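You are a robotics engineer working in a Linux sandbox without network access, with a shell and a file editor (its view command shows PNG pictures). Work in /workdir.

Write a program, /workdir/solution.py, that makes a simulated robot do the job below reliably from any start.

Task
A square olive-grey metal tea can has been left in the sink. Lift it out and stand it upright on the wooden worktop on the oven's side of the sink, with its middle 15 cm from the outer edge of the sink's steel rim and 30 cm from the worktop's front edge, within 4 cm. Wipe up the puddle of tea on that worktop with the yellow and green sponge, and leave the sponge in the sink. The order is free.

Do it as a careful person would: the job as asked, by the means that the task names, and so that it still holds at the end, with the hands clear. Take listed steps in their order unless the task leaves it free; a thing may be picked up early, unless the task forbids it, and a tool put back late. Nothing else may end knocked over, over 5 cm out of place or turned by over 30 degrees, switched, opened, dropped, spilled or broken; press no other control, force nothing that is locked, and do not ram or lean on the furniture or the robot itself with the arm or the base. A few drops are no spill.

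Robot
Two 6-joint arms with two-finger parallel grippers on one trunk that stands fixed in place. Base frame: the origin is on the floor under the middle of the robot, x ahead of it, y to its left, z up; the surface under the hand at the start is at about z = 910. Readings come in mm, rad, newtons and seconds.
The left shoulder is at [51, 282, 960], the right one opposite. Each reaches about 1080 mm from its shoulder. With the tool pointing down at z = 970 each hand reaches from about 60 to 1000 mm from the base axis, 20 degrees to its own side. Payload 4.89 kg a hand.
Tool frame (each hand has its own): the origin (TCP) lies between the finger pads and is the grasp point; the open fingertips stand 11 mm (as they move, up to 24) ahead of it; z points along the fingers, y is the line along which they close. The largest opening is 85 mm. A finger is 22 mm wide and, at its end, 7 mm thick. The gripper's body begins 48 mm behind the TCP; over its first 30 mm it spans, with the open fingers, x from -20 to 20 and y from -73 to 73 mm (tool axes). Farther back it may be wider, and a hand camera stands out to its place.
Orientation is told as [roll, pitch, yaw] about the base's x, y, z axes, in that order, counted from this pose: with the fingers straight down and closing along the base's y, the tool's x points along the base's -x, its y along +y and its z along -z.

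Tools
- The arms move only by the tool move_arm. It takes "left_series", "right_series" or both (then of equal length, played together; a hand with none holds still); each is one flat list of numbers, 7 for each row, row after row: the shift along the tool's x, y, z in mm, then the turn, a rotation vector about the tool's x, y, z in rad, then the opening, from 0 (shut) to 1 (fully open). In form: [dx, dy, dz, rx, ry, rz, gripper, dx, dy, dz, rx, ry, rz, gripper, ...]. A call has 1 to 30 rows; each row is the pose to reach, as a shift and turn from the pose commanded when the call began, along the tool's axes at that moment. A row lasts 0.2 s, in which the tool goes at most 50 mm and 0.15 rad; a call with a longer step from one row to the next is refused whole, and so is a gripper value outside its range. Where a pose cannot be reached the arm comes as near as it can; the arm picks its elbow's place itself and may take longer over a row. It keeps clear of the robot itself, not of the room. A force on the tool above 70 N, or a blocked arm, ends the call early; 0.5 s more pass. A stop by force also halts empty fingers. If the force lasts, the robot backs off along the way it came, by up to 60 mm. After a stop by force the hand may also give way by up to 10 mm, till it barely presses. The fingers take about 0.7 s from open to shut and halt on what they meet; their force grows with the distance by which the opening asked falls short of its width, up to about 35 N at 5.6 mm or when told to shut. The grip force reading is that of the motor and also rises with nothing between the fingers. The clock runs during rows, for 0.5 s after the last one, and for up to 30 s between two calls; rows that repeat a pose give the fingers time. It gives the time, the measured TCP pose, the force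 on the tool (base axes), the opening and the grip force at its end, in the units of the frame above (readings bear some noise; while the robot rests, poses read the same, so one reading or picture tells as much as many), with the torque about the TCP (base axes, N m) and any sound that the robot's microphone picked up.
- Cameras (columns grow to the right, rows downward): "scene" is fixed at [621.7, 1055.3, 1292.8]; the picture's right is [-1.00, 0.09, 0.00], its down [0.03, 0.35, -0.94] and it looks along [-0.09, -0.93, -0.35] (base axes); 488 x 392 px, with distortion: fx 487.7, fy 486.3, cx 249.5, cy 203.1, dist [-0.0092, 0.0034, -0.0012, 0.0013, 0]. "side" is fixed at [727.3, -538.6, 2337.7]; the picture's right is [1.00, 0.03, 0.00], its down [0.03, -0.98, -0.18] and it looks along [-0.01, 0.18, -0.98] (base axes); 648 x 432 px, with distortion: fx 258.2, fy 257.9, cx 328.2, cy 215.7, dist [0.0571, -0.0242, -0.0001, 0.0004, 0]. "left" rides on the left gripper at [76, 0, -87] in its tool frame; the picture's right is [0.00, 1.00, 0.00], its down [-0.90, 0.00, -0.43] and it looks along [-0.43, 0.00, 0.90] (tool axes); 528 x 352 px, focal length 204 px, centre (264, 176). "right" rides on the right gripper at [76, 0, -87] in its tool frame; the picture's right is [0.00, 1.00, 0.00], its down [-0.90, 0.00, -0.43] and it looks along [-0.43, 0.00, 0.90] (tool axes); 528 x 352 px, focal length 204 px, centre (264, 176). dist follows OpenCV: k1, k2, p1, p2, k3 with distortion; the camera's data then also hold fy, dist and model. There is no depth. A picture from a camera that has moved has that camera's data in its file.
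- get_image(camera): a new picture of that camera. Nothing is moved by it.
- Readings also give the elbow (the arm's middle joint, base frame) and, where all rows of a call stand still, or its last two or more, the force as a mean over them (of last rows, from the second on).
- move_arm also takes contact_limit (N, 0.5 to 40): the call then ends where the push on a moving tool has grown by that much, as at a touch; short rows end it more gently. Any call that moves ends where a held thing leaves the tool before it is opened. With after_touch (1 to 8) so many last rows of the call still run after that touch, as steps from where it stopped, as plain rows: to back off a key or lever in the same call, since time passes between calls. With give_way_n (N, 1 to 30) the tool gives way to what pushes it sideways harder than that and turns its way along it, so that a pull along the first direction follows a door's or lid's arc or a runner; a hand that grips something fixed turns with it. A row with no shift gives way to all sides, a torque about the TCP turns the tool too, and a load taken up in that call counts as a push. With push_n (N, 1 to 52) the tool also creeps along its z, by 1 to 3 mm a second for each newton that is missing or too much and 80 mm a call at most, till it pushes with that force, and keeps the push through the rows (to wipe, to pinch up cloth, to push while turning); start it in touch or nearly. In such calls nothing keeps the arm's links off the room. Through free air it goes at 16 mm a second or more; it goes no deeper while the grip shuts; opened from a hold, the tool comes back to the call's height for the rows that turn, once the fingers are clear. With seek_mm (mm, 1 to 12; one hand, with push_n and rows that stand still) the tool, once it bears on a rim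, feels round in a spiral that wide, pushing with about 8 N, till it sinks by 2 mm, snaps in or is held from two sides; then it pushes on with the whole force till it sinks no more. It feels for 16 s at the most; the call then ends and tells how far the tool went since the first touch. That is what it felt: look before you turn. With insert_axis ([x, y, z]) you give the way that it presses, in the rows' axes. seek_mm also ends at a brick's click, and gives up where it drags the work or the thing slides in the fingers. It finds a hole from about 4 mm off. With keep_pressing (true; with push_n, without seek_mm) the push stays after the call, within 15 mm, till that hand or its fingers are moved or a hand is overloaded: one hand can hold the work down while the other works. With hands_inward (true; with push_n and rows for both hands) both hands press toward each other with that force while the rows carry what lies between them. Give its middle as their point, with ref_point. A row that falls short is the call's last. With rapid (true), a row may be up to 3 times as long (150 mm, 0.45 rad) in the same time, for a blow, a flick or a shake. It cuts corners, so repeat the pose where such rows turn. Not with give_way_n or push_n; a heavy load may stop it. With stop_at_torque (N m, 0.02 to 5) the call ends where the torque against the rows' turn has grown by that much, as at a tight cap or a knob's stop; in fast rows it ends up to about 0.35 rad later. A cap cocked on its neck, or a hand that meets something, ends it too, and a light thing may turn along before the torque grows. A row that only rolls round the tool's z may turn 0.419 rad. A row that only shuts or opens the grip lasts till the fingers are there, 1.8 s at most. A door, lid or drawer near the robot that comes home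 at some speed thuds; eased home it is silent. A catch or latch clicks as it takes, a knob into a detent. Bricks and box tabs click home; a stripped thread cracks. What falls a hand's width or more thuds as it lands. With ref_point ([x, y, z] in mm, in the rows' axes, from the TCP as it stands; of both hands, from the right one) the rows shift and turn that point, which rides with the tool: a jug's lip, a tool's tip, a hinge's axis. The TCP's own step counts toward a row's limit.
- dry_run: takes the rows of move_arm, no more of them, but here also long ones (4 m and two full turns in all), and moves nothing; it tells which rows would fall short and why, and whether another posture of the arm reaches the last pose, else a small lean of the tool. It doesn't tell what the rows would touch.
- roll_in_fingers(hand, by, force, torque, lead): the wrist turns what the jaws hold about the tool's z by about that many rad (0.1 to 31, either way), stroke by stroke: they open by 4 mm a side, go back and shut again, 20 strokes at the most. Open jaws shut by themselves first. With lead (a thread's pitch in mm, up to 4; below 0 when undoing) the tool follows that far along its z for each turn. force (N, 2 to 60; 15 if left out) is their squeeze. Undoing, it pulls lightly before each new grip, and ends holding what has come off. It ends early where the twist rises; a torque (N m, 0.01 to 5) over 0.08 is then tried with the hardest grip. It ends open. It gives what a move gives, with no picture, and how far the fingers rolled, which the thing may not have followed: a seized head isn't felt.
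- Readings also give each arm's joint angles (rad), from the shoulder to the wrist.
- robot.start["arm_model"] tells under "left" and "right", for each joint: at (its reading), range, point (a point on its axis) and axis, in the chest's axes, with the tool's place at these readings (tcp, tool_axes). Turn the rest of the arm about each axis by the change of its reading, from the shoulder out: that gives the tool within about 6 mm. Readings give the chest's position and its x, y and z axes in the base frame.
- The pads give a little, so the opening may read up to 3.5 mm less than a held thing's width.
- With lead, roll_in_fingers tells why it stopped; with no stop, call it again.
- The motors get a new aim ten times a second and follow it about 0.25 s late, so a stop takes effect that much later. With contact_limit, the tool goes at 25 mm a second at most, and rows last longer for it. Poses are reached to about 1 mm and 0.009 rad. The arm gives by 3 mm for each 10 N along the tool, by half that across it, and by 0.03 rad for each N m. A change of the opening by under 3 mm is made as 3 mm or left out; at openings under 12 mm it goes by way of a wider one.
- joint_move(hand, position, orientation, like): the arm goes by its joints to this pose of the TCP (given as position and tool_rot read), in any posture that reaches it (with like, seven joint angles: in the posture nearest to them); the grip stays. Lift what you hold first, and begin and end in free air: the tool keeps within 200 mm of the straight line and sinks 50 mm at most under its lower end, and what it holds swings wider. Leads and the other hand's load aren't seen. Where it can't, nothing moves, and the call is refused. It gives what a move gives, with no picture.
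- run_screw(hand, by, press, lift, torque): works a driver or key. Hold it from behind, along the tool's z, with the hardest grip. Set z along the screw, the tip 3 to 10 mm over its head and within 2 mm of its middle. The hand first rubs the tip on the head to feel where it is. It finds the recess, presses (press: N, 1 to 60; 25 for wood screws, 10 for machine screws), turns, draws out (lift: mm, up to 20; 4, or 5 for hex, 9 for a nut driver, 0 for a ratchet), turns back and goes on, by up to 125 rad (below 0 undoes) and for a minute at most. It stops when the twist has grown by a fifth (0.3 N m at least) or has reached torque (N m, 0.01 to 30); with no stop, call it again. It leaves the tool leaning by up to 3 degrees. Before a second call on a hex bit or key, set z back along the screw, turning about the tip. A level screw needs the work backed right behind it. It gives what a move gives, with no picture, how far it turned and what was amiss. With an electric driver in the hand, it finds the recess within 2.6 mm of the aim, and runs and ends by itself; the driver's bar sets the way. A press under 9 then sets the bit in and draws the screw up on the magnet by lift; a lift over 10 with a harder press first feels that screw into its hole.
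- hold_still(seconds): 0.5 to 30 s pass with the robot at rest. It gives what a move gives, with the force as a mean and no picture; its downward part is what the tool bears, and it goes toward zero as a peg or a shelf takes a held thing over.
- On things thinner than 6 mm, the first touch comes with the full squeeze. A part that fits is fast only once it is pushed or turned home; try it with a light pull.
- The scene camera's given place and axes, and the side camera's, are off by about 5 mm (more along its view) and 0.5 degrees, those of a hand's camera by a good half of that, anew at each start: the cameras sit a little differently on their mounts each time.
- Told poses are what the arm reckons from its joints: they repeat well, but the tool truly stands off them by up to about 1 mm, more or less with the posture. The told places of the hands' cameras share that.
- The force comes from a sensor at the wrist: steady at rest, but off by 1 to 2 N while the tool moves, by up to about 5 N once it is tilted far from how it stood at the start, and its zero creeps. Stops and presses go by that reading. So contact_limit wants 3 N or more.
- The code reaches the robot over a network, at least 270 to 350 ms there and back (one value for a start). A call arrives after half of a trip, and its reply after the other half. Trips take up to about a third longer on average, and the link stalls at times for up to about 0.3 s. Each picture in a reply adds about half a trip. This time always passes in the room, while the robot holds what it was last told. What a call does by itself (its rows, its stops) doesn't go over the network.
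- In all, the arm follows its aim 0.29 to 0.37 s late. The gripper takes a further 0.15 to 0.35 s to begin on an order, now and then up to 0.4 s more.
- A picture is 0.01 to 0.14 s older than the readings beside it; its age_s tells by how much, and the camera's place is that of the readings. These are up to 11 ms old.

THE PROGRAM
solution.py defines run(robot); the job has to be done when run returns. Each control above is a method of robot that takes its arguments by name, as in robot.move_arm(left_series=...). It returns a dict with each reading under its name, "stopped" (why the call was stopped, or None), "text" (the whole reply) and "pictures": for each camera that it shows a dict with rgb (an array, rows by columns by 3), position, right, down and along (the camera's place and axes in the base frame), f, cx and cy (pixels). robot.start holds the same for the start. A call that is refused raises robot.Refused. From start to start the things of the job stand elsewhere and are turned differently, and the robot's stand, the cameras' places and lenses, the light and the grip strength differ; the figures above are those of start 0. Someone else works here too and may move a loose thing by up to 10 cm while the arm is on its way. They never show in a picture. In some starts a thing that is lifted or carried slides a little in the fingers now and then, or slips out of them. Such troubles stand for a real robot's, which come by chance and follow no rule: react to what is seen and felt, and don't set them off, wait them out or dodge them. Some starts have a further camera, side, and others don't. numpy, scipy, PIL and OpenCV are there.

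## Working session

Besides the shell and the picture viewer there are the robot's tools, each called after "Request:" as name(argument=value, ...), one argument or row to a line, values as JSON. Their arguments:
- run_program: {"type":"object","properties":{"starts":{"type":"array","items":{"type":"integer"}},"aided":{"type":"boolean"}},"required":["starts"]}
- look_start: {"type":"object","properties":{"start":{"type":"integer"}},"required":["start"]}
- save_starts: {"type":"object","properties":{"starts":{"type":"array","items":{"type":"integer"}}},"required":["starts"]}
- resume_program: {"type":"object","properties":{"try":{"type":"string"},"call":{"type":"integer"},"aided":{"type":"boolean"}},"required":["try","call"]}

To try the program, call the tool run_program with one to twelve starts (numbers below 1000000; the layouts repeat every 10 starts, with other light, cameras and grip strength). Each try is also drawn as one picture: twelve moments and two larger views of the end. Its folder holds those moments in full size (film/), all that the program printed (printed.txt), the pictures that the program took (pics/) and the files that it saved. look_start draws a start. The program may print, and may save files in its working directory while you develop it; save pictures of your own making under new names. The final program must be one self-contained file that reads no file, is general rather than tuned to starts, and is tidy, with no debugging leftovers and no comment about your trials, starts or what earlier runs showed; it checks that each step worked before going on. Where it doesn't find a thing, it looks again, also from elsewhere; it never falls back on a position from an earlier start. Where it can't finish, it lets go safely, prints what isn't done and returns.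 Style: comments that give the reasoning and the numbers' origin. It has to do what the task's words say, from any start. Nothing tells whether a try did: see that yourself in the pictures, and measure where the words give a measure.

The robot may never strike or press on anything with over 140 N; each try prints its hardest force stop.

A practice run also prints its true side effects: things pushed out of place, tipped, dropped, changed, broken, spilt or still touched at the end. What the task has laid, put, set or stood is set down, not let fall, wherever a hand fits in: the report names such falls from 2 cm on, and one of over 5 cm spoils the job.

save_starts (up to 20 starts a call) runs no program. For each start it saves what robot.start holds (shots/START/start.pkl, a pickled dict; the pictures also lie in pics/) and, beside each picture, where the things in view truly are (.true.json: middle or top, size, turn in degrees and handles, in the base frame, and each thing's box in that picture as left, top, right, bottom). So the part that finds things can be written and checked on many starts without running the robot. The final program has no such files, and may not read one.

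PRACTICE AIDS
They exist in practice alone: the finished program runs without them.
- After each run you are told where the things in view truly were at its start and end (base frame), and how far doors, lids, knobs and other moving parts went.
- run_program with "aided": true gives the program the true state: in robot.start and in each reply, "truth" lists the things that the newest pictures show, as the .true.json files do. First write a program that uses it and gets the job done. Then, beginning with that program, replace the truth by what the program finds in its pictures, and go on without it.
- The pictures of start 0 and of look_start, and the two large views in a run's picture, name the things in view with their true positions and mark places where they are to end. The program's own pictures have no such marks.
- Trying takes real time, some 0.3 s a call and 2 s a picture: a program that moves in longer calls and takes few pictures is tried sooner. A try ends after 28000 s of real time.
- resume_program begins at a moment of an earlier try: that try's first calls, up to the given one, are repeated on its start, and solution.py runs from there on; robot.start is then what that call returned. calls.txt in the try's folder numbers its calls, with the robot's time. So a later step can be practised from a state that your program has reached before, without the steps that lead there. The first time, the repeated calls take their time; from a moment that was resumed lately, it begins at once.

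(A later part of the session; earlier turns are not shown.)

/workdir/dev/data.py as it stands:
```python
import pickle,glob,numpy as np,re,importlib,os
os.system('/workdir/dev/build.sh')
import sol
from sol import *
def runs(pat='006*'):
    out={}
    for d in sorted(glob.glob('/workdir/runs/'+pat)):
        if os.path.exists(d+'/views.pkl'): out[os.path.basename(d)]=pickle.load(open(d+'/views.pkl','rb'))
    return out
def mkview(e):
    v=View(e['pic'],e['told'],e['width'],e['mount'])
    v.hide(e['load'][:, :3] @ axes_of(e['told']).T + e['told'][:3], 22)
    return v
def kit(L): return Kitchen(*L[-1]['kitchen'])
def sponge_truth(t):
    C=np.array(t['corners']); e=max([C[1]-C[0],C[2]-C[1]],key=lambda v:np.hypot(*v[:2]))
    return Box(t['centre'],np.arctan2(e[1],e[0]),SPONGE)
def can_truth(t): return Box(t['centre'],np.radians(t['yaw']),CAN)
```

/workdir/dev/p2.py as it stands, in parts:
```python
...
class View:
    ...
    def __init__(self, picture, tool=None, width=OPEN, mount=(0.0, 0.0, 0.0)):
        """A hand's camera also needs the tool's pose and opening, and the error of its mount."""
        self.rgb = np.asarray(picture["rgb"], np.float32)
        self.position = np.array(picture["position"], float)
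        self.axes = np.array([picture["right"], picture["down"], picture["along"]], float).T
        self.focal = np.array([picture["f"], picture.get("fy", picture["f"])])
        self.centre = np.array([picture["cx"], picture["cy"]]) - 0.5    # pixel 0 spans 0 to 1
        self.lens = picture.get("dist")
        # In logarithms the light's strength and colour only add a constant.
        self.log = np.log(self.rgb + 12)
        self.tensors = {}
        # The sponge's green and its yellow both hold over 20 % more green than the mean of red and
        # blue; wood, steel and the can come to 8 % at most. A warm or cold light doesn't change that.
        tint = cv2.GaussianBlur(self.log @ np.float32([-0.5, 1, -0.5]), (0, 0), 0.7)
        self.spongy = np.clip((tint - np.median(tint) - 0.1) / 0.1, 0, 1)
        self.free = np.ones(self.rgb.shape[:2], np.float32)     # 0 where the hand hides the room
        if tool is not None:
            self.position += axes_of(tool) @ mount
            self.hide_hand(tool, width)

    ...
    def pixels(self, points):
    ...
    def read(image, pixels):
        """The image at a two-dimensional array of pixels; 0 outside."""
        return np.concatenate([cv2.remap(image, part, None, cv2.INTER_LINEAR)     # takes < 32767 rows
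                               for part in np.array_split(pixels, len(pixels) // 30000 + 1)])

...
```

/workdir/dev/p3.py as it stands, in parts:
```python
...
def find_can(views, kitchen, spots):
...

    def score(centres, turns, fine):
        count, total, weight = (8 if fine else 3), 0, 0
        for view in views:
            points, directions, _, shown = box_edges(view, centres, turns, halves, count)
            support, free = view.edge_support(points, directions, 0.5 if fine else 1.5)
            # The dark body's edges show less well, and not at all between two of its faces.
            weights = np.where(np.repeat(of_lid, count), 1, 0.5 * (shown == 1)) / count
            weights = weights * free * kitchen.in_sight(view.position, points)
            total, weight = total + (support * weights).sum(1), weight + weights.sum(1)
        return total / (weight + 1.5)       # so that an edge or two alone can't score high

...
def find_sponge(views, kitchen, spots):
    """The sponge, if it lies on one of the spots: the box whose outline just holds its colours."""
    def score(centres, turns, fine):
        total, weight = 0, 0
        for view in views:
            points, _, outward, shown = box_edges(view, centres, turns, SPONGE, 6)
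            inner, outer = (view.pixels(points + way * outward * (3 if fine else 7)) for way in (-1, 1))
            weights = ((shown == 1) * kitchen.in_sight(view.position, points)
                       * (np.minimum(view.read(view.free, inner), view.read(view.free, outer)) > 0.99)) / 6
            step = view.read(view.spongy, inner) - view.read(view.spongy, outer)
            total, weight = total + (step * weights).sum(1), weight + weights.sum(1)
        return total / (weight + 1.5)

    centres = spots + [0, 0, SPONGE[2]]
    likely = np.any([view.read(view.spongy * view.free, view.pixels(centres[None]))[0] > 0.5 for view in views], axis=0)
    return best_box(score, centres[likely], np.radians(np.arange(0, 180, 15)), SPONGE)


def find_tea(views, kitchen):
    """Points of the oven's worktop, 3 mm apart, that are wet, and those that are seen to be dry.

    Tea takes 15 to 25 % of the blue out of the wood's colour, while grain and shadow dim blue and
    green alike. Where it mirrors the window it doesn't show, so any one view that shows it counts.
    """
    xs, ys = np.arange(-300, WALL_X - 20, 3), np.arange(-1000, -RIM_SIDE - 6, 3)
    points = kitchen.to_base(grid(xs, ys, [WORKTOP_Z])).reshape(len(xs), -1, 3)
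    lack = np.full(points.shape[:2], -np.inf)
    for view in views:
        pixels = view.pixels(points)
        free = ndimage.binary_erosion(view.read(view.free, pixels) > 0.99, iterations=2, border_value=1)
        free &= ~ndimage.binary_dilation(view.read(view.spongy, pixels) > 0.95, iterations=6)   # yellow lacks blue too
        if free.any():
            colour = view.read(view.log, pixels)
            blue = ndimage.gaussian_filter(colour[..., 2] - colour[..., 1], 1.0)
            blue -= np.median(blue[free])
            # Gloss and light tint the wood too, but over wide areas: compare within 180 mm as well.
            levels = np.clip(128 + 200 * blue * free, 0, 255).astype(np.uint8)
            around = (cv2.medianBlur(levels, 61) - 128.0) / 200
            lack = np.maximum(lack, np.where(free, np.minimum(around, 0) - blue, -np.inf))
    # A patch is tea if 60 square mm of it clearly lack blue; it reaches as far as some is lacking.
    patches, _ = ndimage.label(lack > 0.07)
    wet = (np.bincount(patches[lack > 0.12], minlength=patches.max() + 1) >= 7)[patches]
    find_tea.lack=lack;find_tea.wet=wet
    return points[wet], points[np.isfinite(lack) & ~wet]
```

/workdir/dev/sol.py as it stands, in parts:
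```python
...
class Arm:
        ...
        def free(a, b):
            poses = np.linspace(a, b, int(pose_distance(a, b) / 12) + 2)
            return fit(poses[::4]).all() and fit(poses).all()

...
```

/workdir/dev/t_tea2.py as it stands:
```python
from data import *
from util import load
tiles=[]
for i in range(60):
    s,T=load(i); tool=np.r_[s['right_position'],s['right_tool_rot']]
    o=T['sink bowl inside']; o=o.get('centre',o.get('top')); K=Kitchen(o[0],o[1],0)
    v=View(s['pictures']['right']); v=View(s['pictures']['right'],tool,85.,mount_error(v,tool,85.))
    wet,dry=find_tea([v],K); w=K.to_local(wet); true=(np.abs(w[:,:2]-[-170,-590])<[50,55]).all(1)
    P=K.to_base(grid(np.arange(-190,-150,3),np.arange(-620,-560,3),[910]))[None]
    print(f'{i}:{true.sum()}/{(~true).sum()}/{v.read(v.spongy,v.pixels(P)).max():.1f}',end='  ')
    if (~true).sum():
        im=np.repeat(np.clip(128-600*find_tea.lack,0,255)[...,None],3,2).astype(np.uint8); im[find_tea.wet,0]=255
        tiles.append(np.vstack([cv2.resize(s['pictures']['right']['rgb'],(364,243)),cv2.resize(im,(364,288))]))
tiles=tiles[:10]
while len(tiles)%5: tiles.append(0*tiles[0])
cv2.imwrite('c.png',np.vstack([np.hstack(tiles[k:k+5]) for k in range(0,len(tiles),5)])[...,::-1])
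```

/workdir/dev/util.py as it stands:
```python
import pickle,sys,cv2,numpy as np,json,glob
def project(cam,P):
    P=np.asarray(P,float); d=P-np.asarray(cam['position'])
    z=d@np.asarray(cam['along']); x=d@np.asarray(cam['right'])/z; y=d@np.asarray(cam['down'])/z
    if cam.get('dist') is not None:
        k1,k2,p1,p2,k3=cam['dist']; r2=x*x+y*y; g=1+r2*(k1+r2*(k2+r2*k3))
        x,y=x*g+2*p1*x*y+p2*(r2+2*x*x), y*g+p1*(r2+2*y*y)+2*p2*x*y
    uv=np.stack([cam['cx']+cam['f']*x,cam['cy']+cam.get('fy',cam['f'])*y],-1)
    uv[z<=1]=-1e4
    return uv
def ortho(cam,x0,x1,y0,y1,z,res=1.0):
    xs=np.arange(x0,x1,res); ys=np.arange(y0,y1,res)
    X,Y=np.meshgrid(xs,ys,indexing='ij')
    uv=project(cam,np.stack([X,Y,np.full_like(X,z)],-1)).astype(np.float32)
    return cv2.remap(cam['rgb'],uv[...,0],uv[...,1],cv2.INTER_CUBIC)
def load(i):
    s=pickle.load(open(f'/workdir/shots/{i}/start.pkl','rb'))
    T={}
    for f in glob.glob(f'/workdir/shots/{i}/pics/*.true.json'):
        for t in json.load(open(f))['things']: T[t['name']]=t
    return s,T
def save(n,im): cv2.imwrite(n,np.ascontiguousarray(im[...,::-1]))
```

View /workdir/dev/c.png

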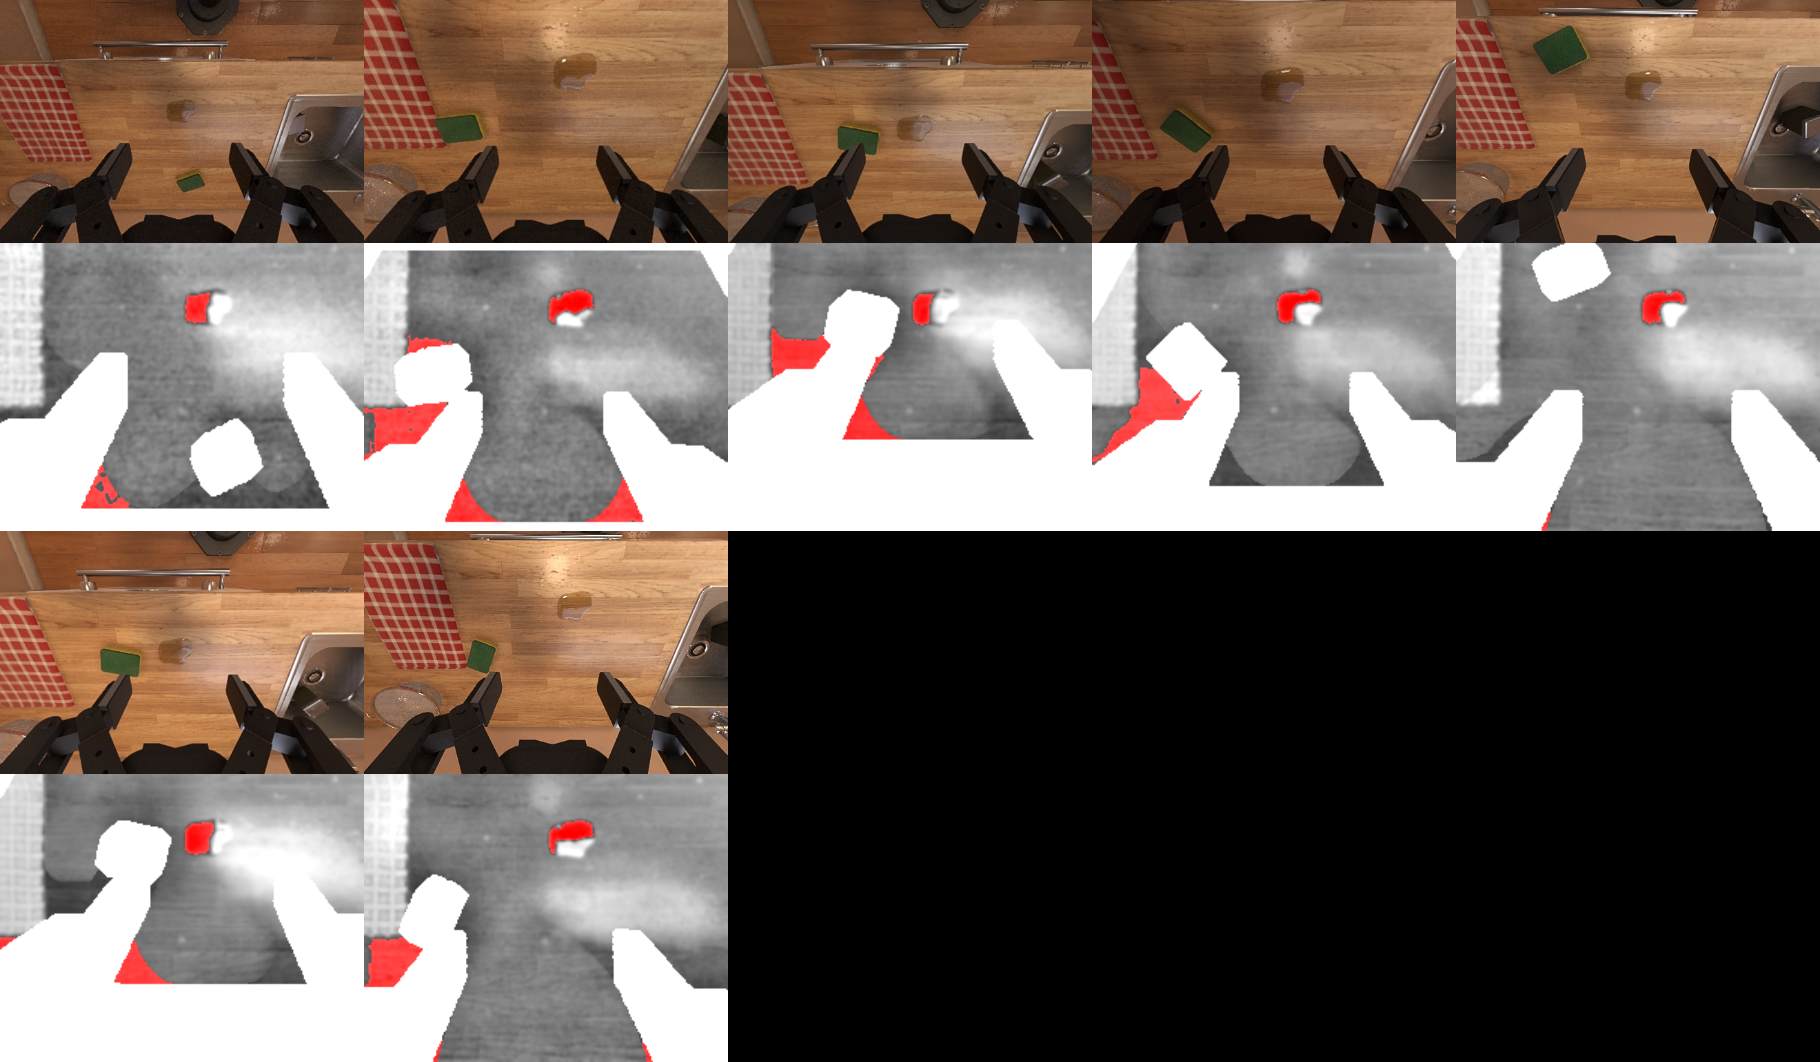

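```bash
cd /workdir/dev; python - <<'EOF'
s=open('p2.py').read()
a=s.index("        # The sponge's green and"); b=s.index("        self.free = ")
s=s[:a]+'''        # Green over the mean of red and blue, which a warm or a cold light hardly changes. Against
        # the rest of the picture it is 0.3 or more on the sponge, green or yellow, and 0.15 on tea.
        self.green = cv2.GaussianBlur(self.log @ np.float32([-0.5, 1, -0.5]), (0, 0), 0.7)
        self.green -= np.median(self.green)
'''+s[b:]
open('p2.py','w').write(s)
s=open('p3.py').read()
s=s.replace('''    def score(centres, turns, fine):
        total, weight = 0, 0
        for view in views:
            points, _, outward''','''    coloured = [np.clip((view.green - 0.12) / 0.1, 0, 1) for view in views]

    def score(centres, turns, fine):
        total, weight = 0, 0
        for view, colour in zip(views, coloured):
            points, _, outward''')
s=s.replace("view.read(view.spongy, inner) - view.read(view.spongy, outer)","view.read(colour, inner) - view.read(colour, outer)")
s=s.replace("view.read(view.spongy * view.free, view.pixels(centres[None]))[0] > 0.5 for","view.read(view.green * view.free, view.pixels(centres[None]))[0] > 0.2 for")
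s=s.replace("view.read(view.spongy, pixels) > 0.95","view.read(view.green, pixels) > 0.27")
s=s.replace('''            # Gloss and light tint the wood too, but over wide areas: compare within 180 mm as well.
            levels = np.clip(128 + 200 * blue * free, 0, 255).astype(np.uint8)
            around = (cv2.medianBlur(levels, 61) - 128.0) / 200
''','''            # Gloss and light tint the wood too, but over wide areas: so compare within 180 mm as well.
            # What isn't wood is filled with a chequer of extremes, which leaves a median as it is.
            chequer = 255 * (np.indices(free.shape).sum(0) % 2)
            levels = np.where(free & (blue < 0.08), np.clip(128 + 200 * blue, 0, 255), chequer)
            around = (cv2.medianBlur(levels.astype(np.uint8), 61) - 128.0) / 200
''')
open('p3.py','w').write(s)
EOF
sed -i 's/v.read(v.spongy,v.pixels(P)).max():.1f/v.read(v.green,v.pixels(P)).max():.2f/' t_tea2.py; python t_tea2.py; echo; python t_all.py tea; python t_all.py sponge | cut -c1-130
```

```text
0:416/0/0.10  1:443/33/0.09  2:430/42/0.09  3:224/58/0.07  4:370/0/0.11  5:250/67/0.11  6:371/18/0.11  7:386/51/0.08  8:594/175/0.13  9:185/0/0.08  10:361/0/0.10  11:175/69/0.09  12:462/15/0.11  13:396/89/0.09  14:447/0/0.17  15:442/72/0.11  16:417/67/0.09  17:321/0/0.12  18:578/175/0.14  19:452/0/0.12  20:469/0/0.09  21:442/91/0.11  22:355/52/0.11  23:287/0/0.11  24:216/0/0.08  25:488/0/0.12  26:0/0/0.07  27:371/0/0.10  28:568/416/0.13  29:182/0/0.08  30:389/0/0.09  31:163/66/0.09  32:355/90/0.08  33:248/16/0.12  34:405/0/0.12  35:385/81/0.09  36:254/16/0.10  37:400/45/0.10  38:576/210/0.14  39:234/0/0.09  40:424/0/0.11  41:112/44/0.08  42:465/0/0.11  43:323/113/0.08  44:313/0/0.10  45:436/0/0.12  46:220/0/0.09  47:418/20/0.10  48:570/331/0.11  49:286/0/0.08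  50:296/0/0.11  51:331/0/0.11  52:461/34/0.10  53:409/104/0.09  54:269/0/0.11  55:366/86/0.09  56:366/0/0.09  57:458/0/0.10  58:592/135/0.18  59:460/19/0.12  
1  381.3 | 441 [-201 -631][-141 -550] | 466 [-198 -631][-138 -553] | 452 [-198 -634][-138 -556] | 0  | 0  0s
10 328.5 | 360 [-204 -628][-144 -547] | 480 [-207 -628][-144 -547] | 463 [-207 -631][-144 -550] | 0  | 0  0s
11 378.0 | 180 [-198 -631][-141 -586] | 500 [-204 -631][-138 -550] | 473 [-201 -634][-138 -550] | 0  | 0  0s
16 427.9 | 407 [-198 -631][-138 -547] | 458 [-201 -628][-141 -547] | 459 [-198 -631][-135 -550] | 0  | 0  0s
19 430.6 | 450 [-210 -628][-144 -556] | 474 [-207 -625][-147 -544] | 455 [-207 -625][-147 -544] | 0  | 0  0s
2  378.2 | 431 [-195 -628][-135 -550] | 471 [-198 -628][-135 -544] | 439 [-195 -628][-135 -547] | 0  | 0  0s
4  378.9 | 371 [-195 -628][-135 -547] | 532 [-198 -631][-129 -547] | 455 [-195 -628][-135 -550] | 52 [-141 -466][ -93 -397] | 0  0s
5  379.8 | 261 [-195 -631][-135 -583] | 505 [-198 -631][-135 -550] | 483 [-198 -634][-135 -550] | 79 [-147 -478][ -87 -394] | 0  0s
6  430.0 | 368 [-204 -631][-144 -571] | 454 [-207 -631][-144 -550] | 453 [-207 -634][-144 -553] | 0  | 0  0s
7  328.8 | 386 [-198 -631][-135 -547] | 480 [-198 -628][-135 -547] | 476 [-195 -631][-132 -547] | 0  | 0  0s
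8  429.5 | 593 [-207 -634][-138 -547] | 542 [-207 -631][-138 -547] | 496 [-207 -631][-144 -550] | 115 [-147 -490][ -81 -400] | 0  0s
9  428.2 | 190 [-204 -631][-150 -592] | 460 [-210 -631][-150 -547] | 464 [-210 -628][-147 -550] | 0  | 0  0s
1   | 0.75 v 0.00 +3,+0,+0 | 0.70 v 0.00 +0,+1,-0 | 0.74 v 0.00 +1,-0,-0 | 0.76 v 0.00 -1,-1,-0 | 0.82 v 0.00 -1,+1,-0 1s
10  | 0.81 v 0.00 +1,+3,+0 | 0.73 v 0.00 +1,+0,-0 | 0.78 v 0.00 +0,-1,-0 | 0.80 v 0.00 +1,+1,+0 | 0.76 v 0.00 +2,+0,-0 1s
11  | 0.72 v 0.00 +1,-1,+2 | 0.68 v 0.00 -0,-1,+1 | 0.72 v 0.00 -1,-1,+1 | 0.84 v 0.00 +1,-2,+1 | 0.83 v 0.00 -2,+1,+0 1s
16  | 0.69 v 0.00 -3,-1,+0 | 0.65 v 0.00 -0,+1,+0 | 0.69 v 0.00 +0,+0,+0 | 0.81 v 0.00 +1,-3,-2 | 0.85 v 0.00 -1,-1,+1 1s
19  | 0.67 v 0.00 -0,+1,-1 | 0.72 v 0.00 -1,+0,-0 | 0.73 v 0.00 -0,+1,+0 | 0.77 v 0.00 +2,-1,+0 | 0.77 v 0.00 +2,-1,-1 1s
2   | 0.72 v 0.00 -3,+1,+0 | 0.67 v 0.00 -1,+1,+1 | 0.74 v 0.00 -1,+0,+0 | 0.80 v 0.00 +2,-1,-1 | 0.85 v 0.00 +1,-2,-1 1s
4   | 0.69 v 0.00 +1,-2,-1 | 0.68 v 0.00 -1,-2,-0 | 0.75 v 0.00 -1,-1,+0 | 0.82 v 0.00 +1,-0,+0 | 0.80 v 0.00 -0,-0,-0 1s
5   | 0.71 v 0.00 -0,+1,-0 | 0.74 v 0.00 +0,-0,-1 | 0.70 v 0.00 -1,-0,-1 | 0.79 v 0.00 +0,-1,-0 | 0.81 v 0.00 +0,+0,-2 1s
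6   | 0.73 v 0.00 -1,-0,-1 | 0.66 v 0.00 +0,-0,+0 | 0.79 v 0.00 +0,-0,-0 | 0.80 v 0.00 +1,-0,-0 | 0.82 v 0.00 -0,+1,-0 1s
7   | 0.76 v 0.00 +1,-1,-0 | 0.77 v 0.00 +0,+1,+0 | 0.78 v 0.00 +1,+0,-0 | 0.80 v 0.00 +2,-1,-1 | 0.84 v 0.00 +1,-1,+0 1s
8   | 0.67 v 0.00 +4,-0,+1 | 0.67 v 0.00 +1,+0,-0 | 0.69 v 0.00 -0,+1,+0 | 0.81 v 0.00 +3,+0,+1 | 0.79 v 0.00 +3,-1,-0 1s
9   | 0.69 v 0.00 -1,-1,-1 | 0.75 v 0.00 -1,+0,+0 | 0.76 v 0.00 +0,-0,+0 | 0.83 v 0.00 +3,-3,+0 | 0.85 v 0.00 +0,-2,+0 1s
```

View /workdir/dev/c.png

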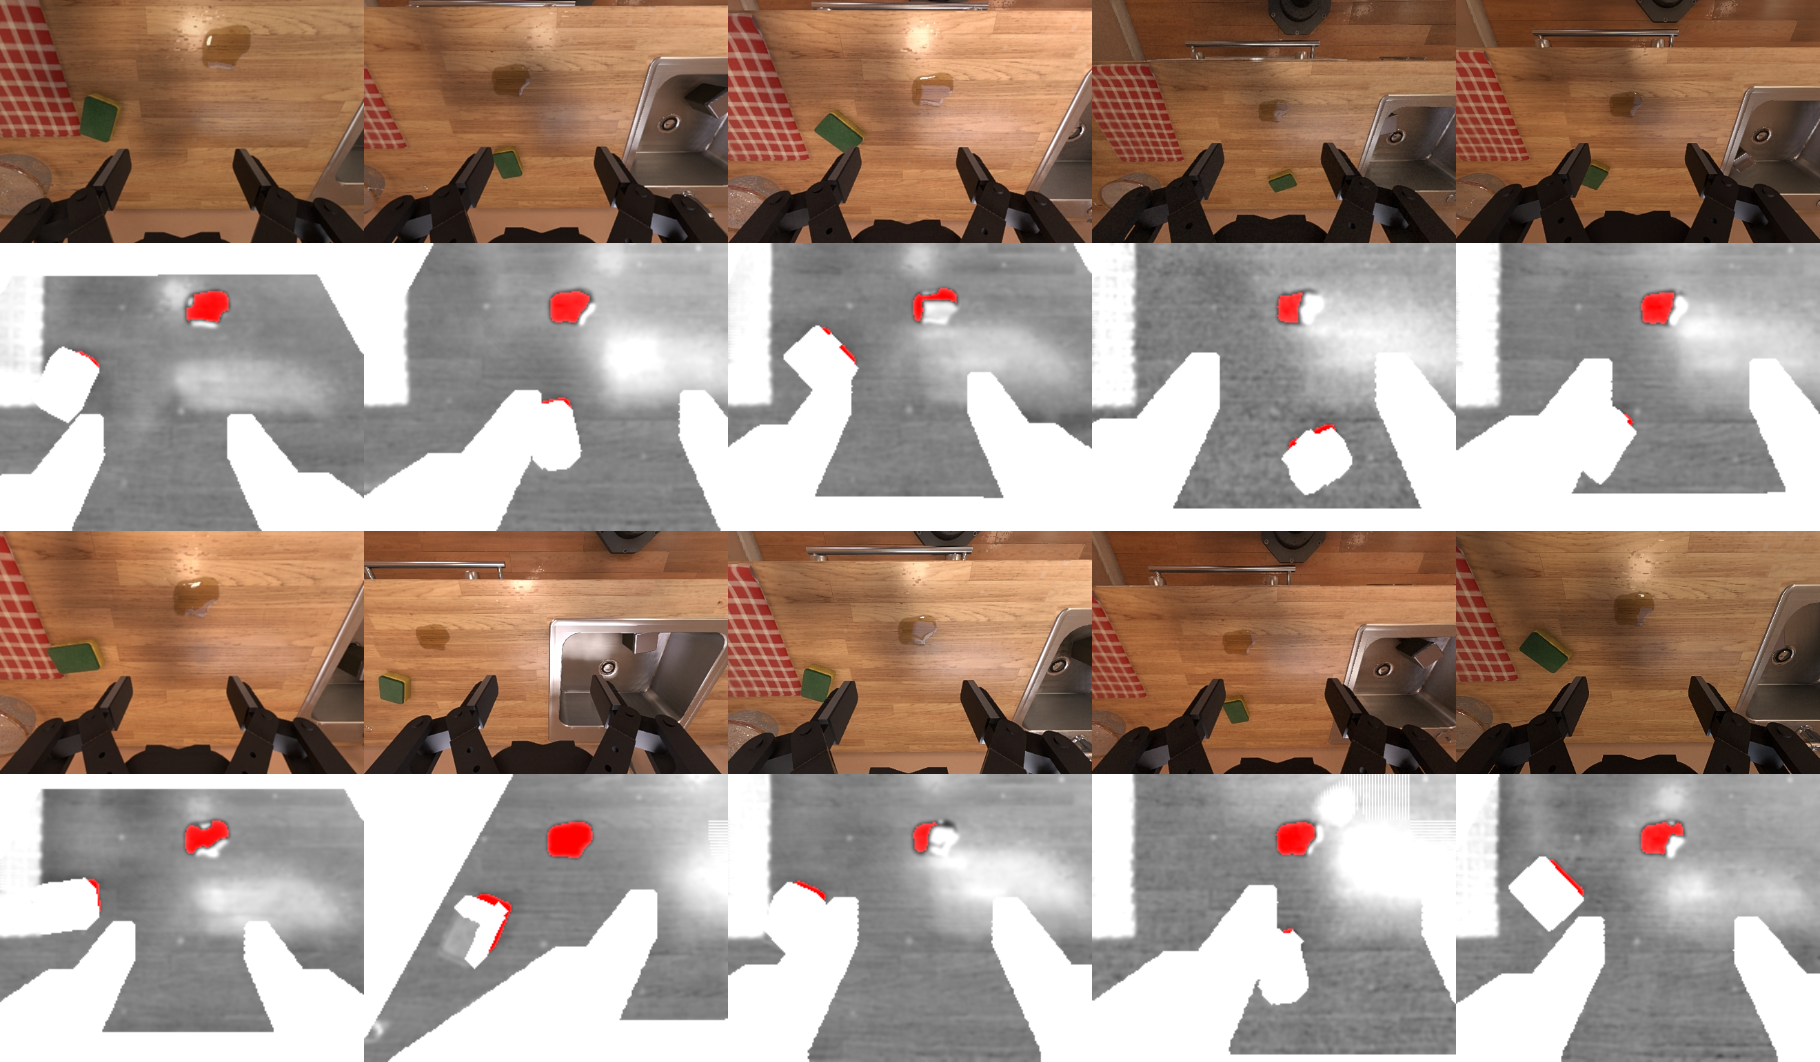

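```bash
cd /workdir/dev; python - <<'EOF'
s=open('p3.py').read()
a=s.index("        free &= ~ndimage.binary_dilation"); b=s.index("\n",a)+1
s=s[:a]+s[b:]
s=s.replace('''            blue -= np.median(blue[free])
''','''            blue -= np.median(blue[free])
            # The sponge's yellow lacks far more blue than tea does, and tints the wood beside it.
            sponge = (blue < -0.38) | (view.read(view.green, pixels) > 0.27)
            free &= ~ndimage.binary_dilation(sponge, iterations=8)
''')
open('p3.py','w').write(s)
s=open('p2.py').read()
s=s.replace("it is 0.3 or more on the sponge, green or yellow, and 0.15 on tea.","it is 0.22 or more on the sponge, green or yellow, and 0.1 on tea.")
open('p2.py','w').write(s)
EOF
sed -i 's/e\[.told.\]\[:3\], 22)/e["told"][:3], 35)/' data.py; sed -i 's/v.read(v.green,v.pixels(P)).max():.2f/find_tea.lack[find_tea.wet].max(initial=0):.2f/' t_tea2.py; python t_tea2.py; echo; python t_all.py tea | cut -d'|' -f3-; cat fake.py
```

```text
0:414/0/0.22  1:438/0/0.20  2:421/0/0.20  3:219/0/0.21  4:368/0/0.20  5:237/0/0.17  6:355/0/0.21  7:382/0/0.20  8:592/0/0.30  9:171/0/0.14  10:360/0/0.20  11:168/0/0.18  12:459/0/0.26  13:379/0/0.19  14:444/0/0.24  15:441/0/0.22  16:413/0/0.20  17:317/0/0.18  18:577/0/0.30  19:446/0/0.26  20:466/0/0.20  21:431/0/0.22  22:342/0/0.20  23:277/0/0.18  24:212/0/0.13  25:486/0/0.23  26:0/0/0.00  27:364/0/0.23  28:567/14/0.26  29:178/0/0.17  30:388/0/0.19  31:161/0/0.18  32:346/0/0.21  33:245/0/0.20  34:400/0/0.19  35:374/0/0.19  36:249/0/0.17  37:388/0/0.21  38:575/0/0.28  39:220/0/0.17  40:416/0/0.18  41:110/0/0.19  42:455/0/0.25  43:314/0/0.23  44:308/0/0.20  45:432/0/0.21  46:205/0/0.16  47:404/0/0.21  48:566/0/0.26  49:275/0/0.17  50:296/0/0.17  51:326/0/0.22  52:457/0/0.21  53:403/0/0.24  54:257/0/0.21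  55:354/0/0.18  56:361/0/0.17  57:457/0/0.22  58:397/0/0.29  59:452/0/0.22  
 466 [-198 -631][-138 -553] | 452 [-198 -634][-138 -556] | 0  | 0  0s
 480 [-207 -628][-144 -547] | 462 [-207 -631][-144 -550] | 0  | 0  0s
 499 [-204 -631][-138 -550] | 473 [-201 -634][-138 -550] | 0  | 0  0s
 458 [-201 -628][-141 -547] | 459 [-198 -631][-135 -550] | 0  | 0  0s
 474 [-207 -625][-147 -544] | 454 [-207 -625][-147 -544] | 0  | 0  0s
 469 [-198 -628][-135 -544] | 439 [-195 -628][-135 -547] | 0  | 0  0s
 532 [-198 -631][-129 -547] | 455 [-195 -628][-135 -550] | 0  | 0  0s
 505 [-198 -631][-135 -550] | 483 [-198 -634][-135 -550] | 0  | 0  0s
 454 [-207 -631][-144 -550] | 453 [-207 -634][-144 -553] | 0  | 0  0s
 480 [-198 -628][-135 -547] | 476 [-195 -631][-132 -547] | 0  | 0  0s
 542 [-207 -631][-138 -547] | 496 [-207 -631][-144 -550] | 0  | 0  0s
 460 [-210 -631][-150 -547] | 463 [-210 -628][-147 -550] | 0  | 0  0s
"""A kinematic stand-in for the robot, to try the planning offline."""
from util import *
import sol,time
from scipy.spatial.transform import Rotation as Rot
def mk(i,sink=None):
    s,T=load(i)
    class R: start=s
    j=sol.Job(R); k=sol.Kitchen(*(sink or T['sink bowl inside']['top'][:2]),0); j.set_kitchen(k)
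    j.goal=k.to_base([-13,-420,910]); j.tea=k.to_base(sol.grid((-210,-130),(-635,-535),[910]))
    t=T['olive tea tin']; j.seen[sol.THE_CAN]=sol.Box(t['centre'],np.radians(t['yaw']),sol.CAN)
    t=T['sponge']; C=np.array(t['corners']); e=max([C[1]-C[0],C[2]-C[1]],key=lambda v:np.hypot(*v[:2]))
    j.seen[sol.THE_SPONGE]=sol.Box(t['centre'],np.arctan2(e[1],e[0]),sol.SPONGE)
    return j
def f(p): return np.r_[p[:3],np.degrees(p[3:])].round().astype(int)
if __name__=='__main__':
  for i in range(10):
    j=mk(i); print('==',i)
    for kind,stops in ((sol.THE_SPONGE,[j.tea.mean(0)[None],j.sink_spots()]),(sol.THE_CAN,[j.goal[None]])):
        t=time.time(); p=j.plan(kind,stops)
        if p is None: print(kind.name,'NONE'); continue
        h,g=p; a=j.arms[h]; lv=g*[1,1,1,0,1,1]; ld=a.carry(j.seen[kind].balls(),lv)
        print(kind.name,h,f(g),a.room(g,j.things(kind)).round(),[f(x) for x in a.route(a.pose,sol.backed_off(g,65),j.things())],round(time.time()-t,1))
        cur=sol.shifted(lv,[0,0,40])
        for sp in stops:
            m,pose=j.set_down_pose(a,kind,sp,cur,ld); t=time.time()
            r=a.route(cur,sol.shifted(pose,[0,0,40]),j.things(kind),ld); cur=sol.shifted(pose,[0,0,40])
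            print('    ',round(m),None if r is None else [f(x) for x in r],round(time.time()-t,1))
        b=j.seen[kind]; j.seen[kind]=sol.Box(pose[:3]+[0,0,kind.depth-b.half[2]],pose[5],b.half)
```

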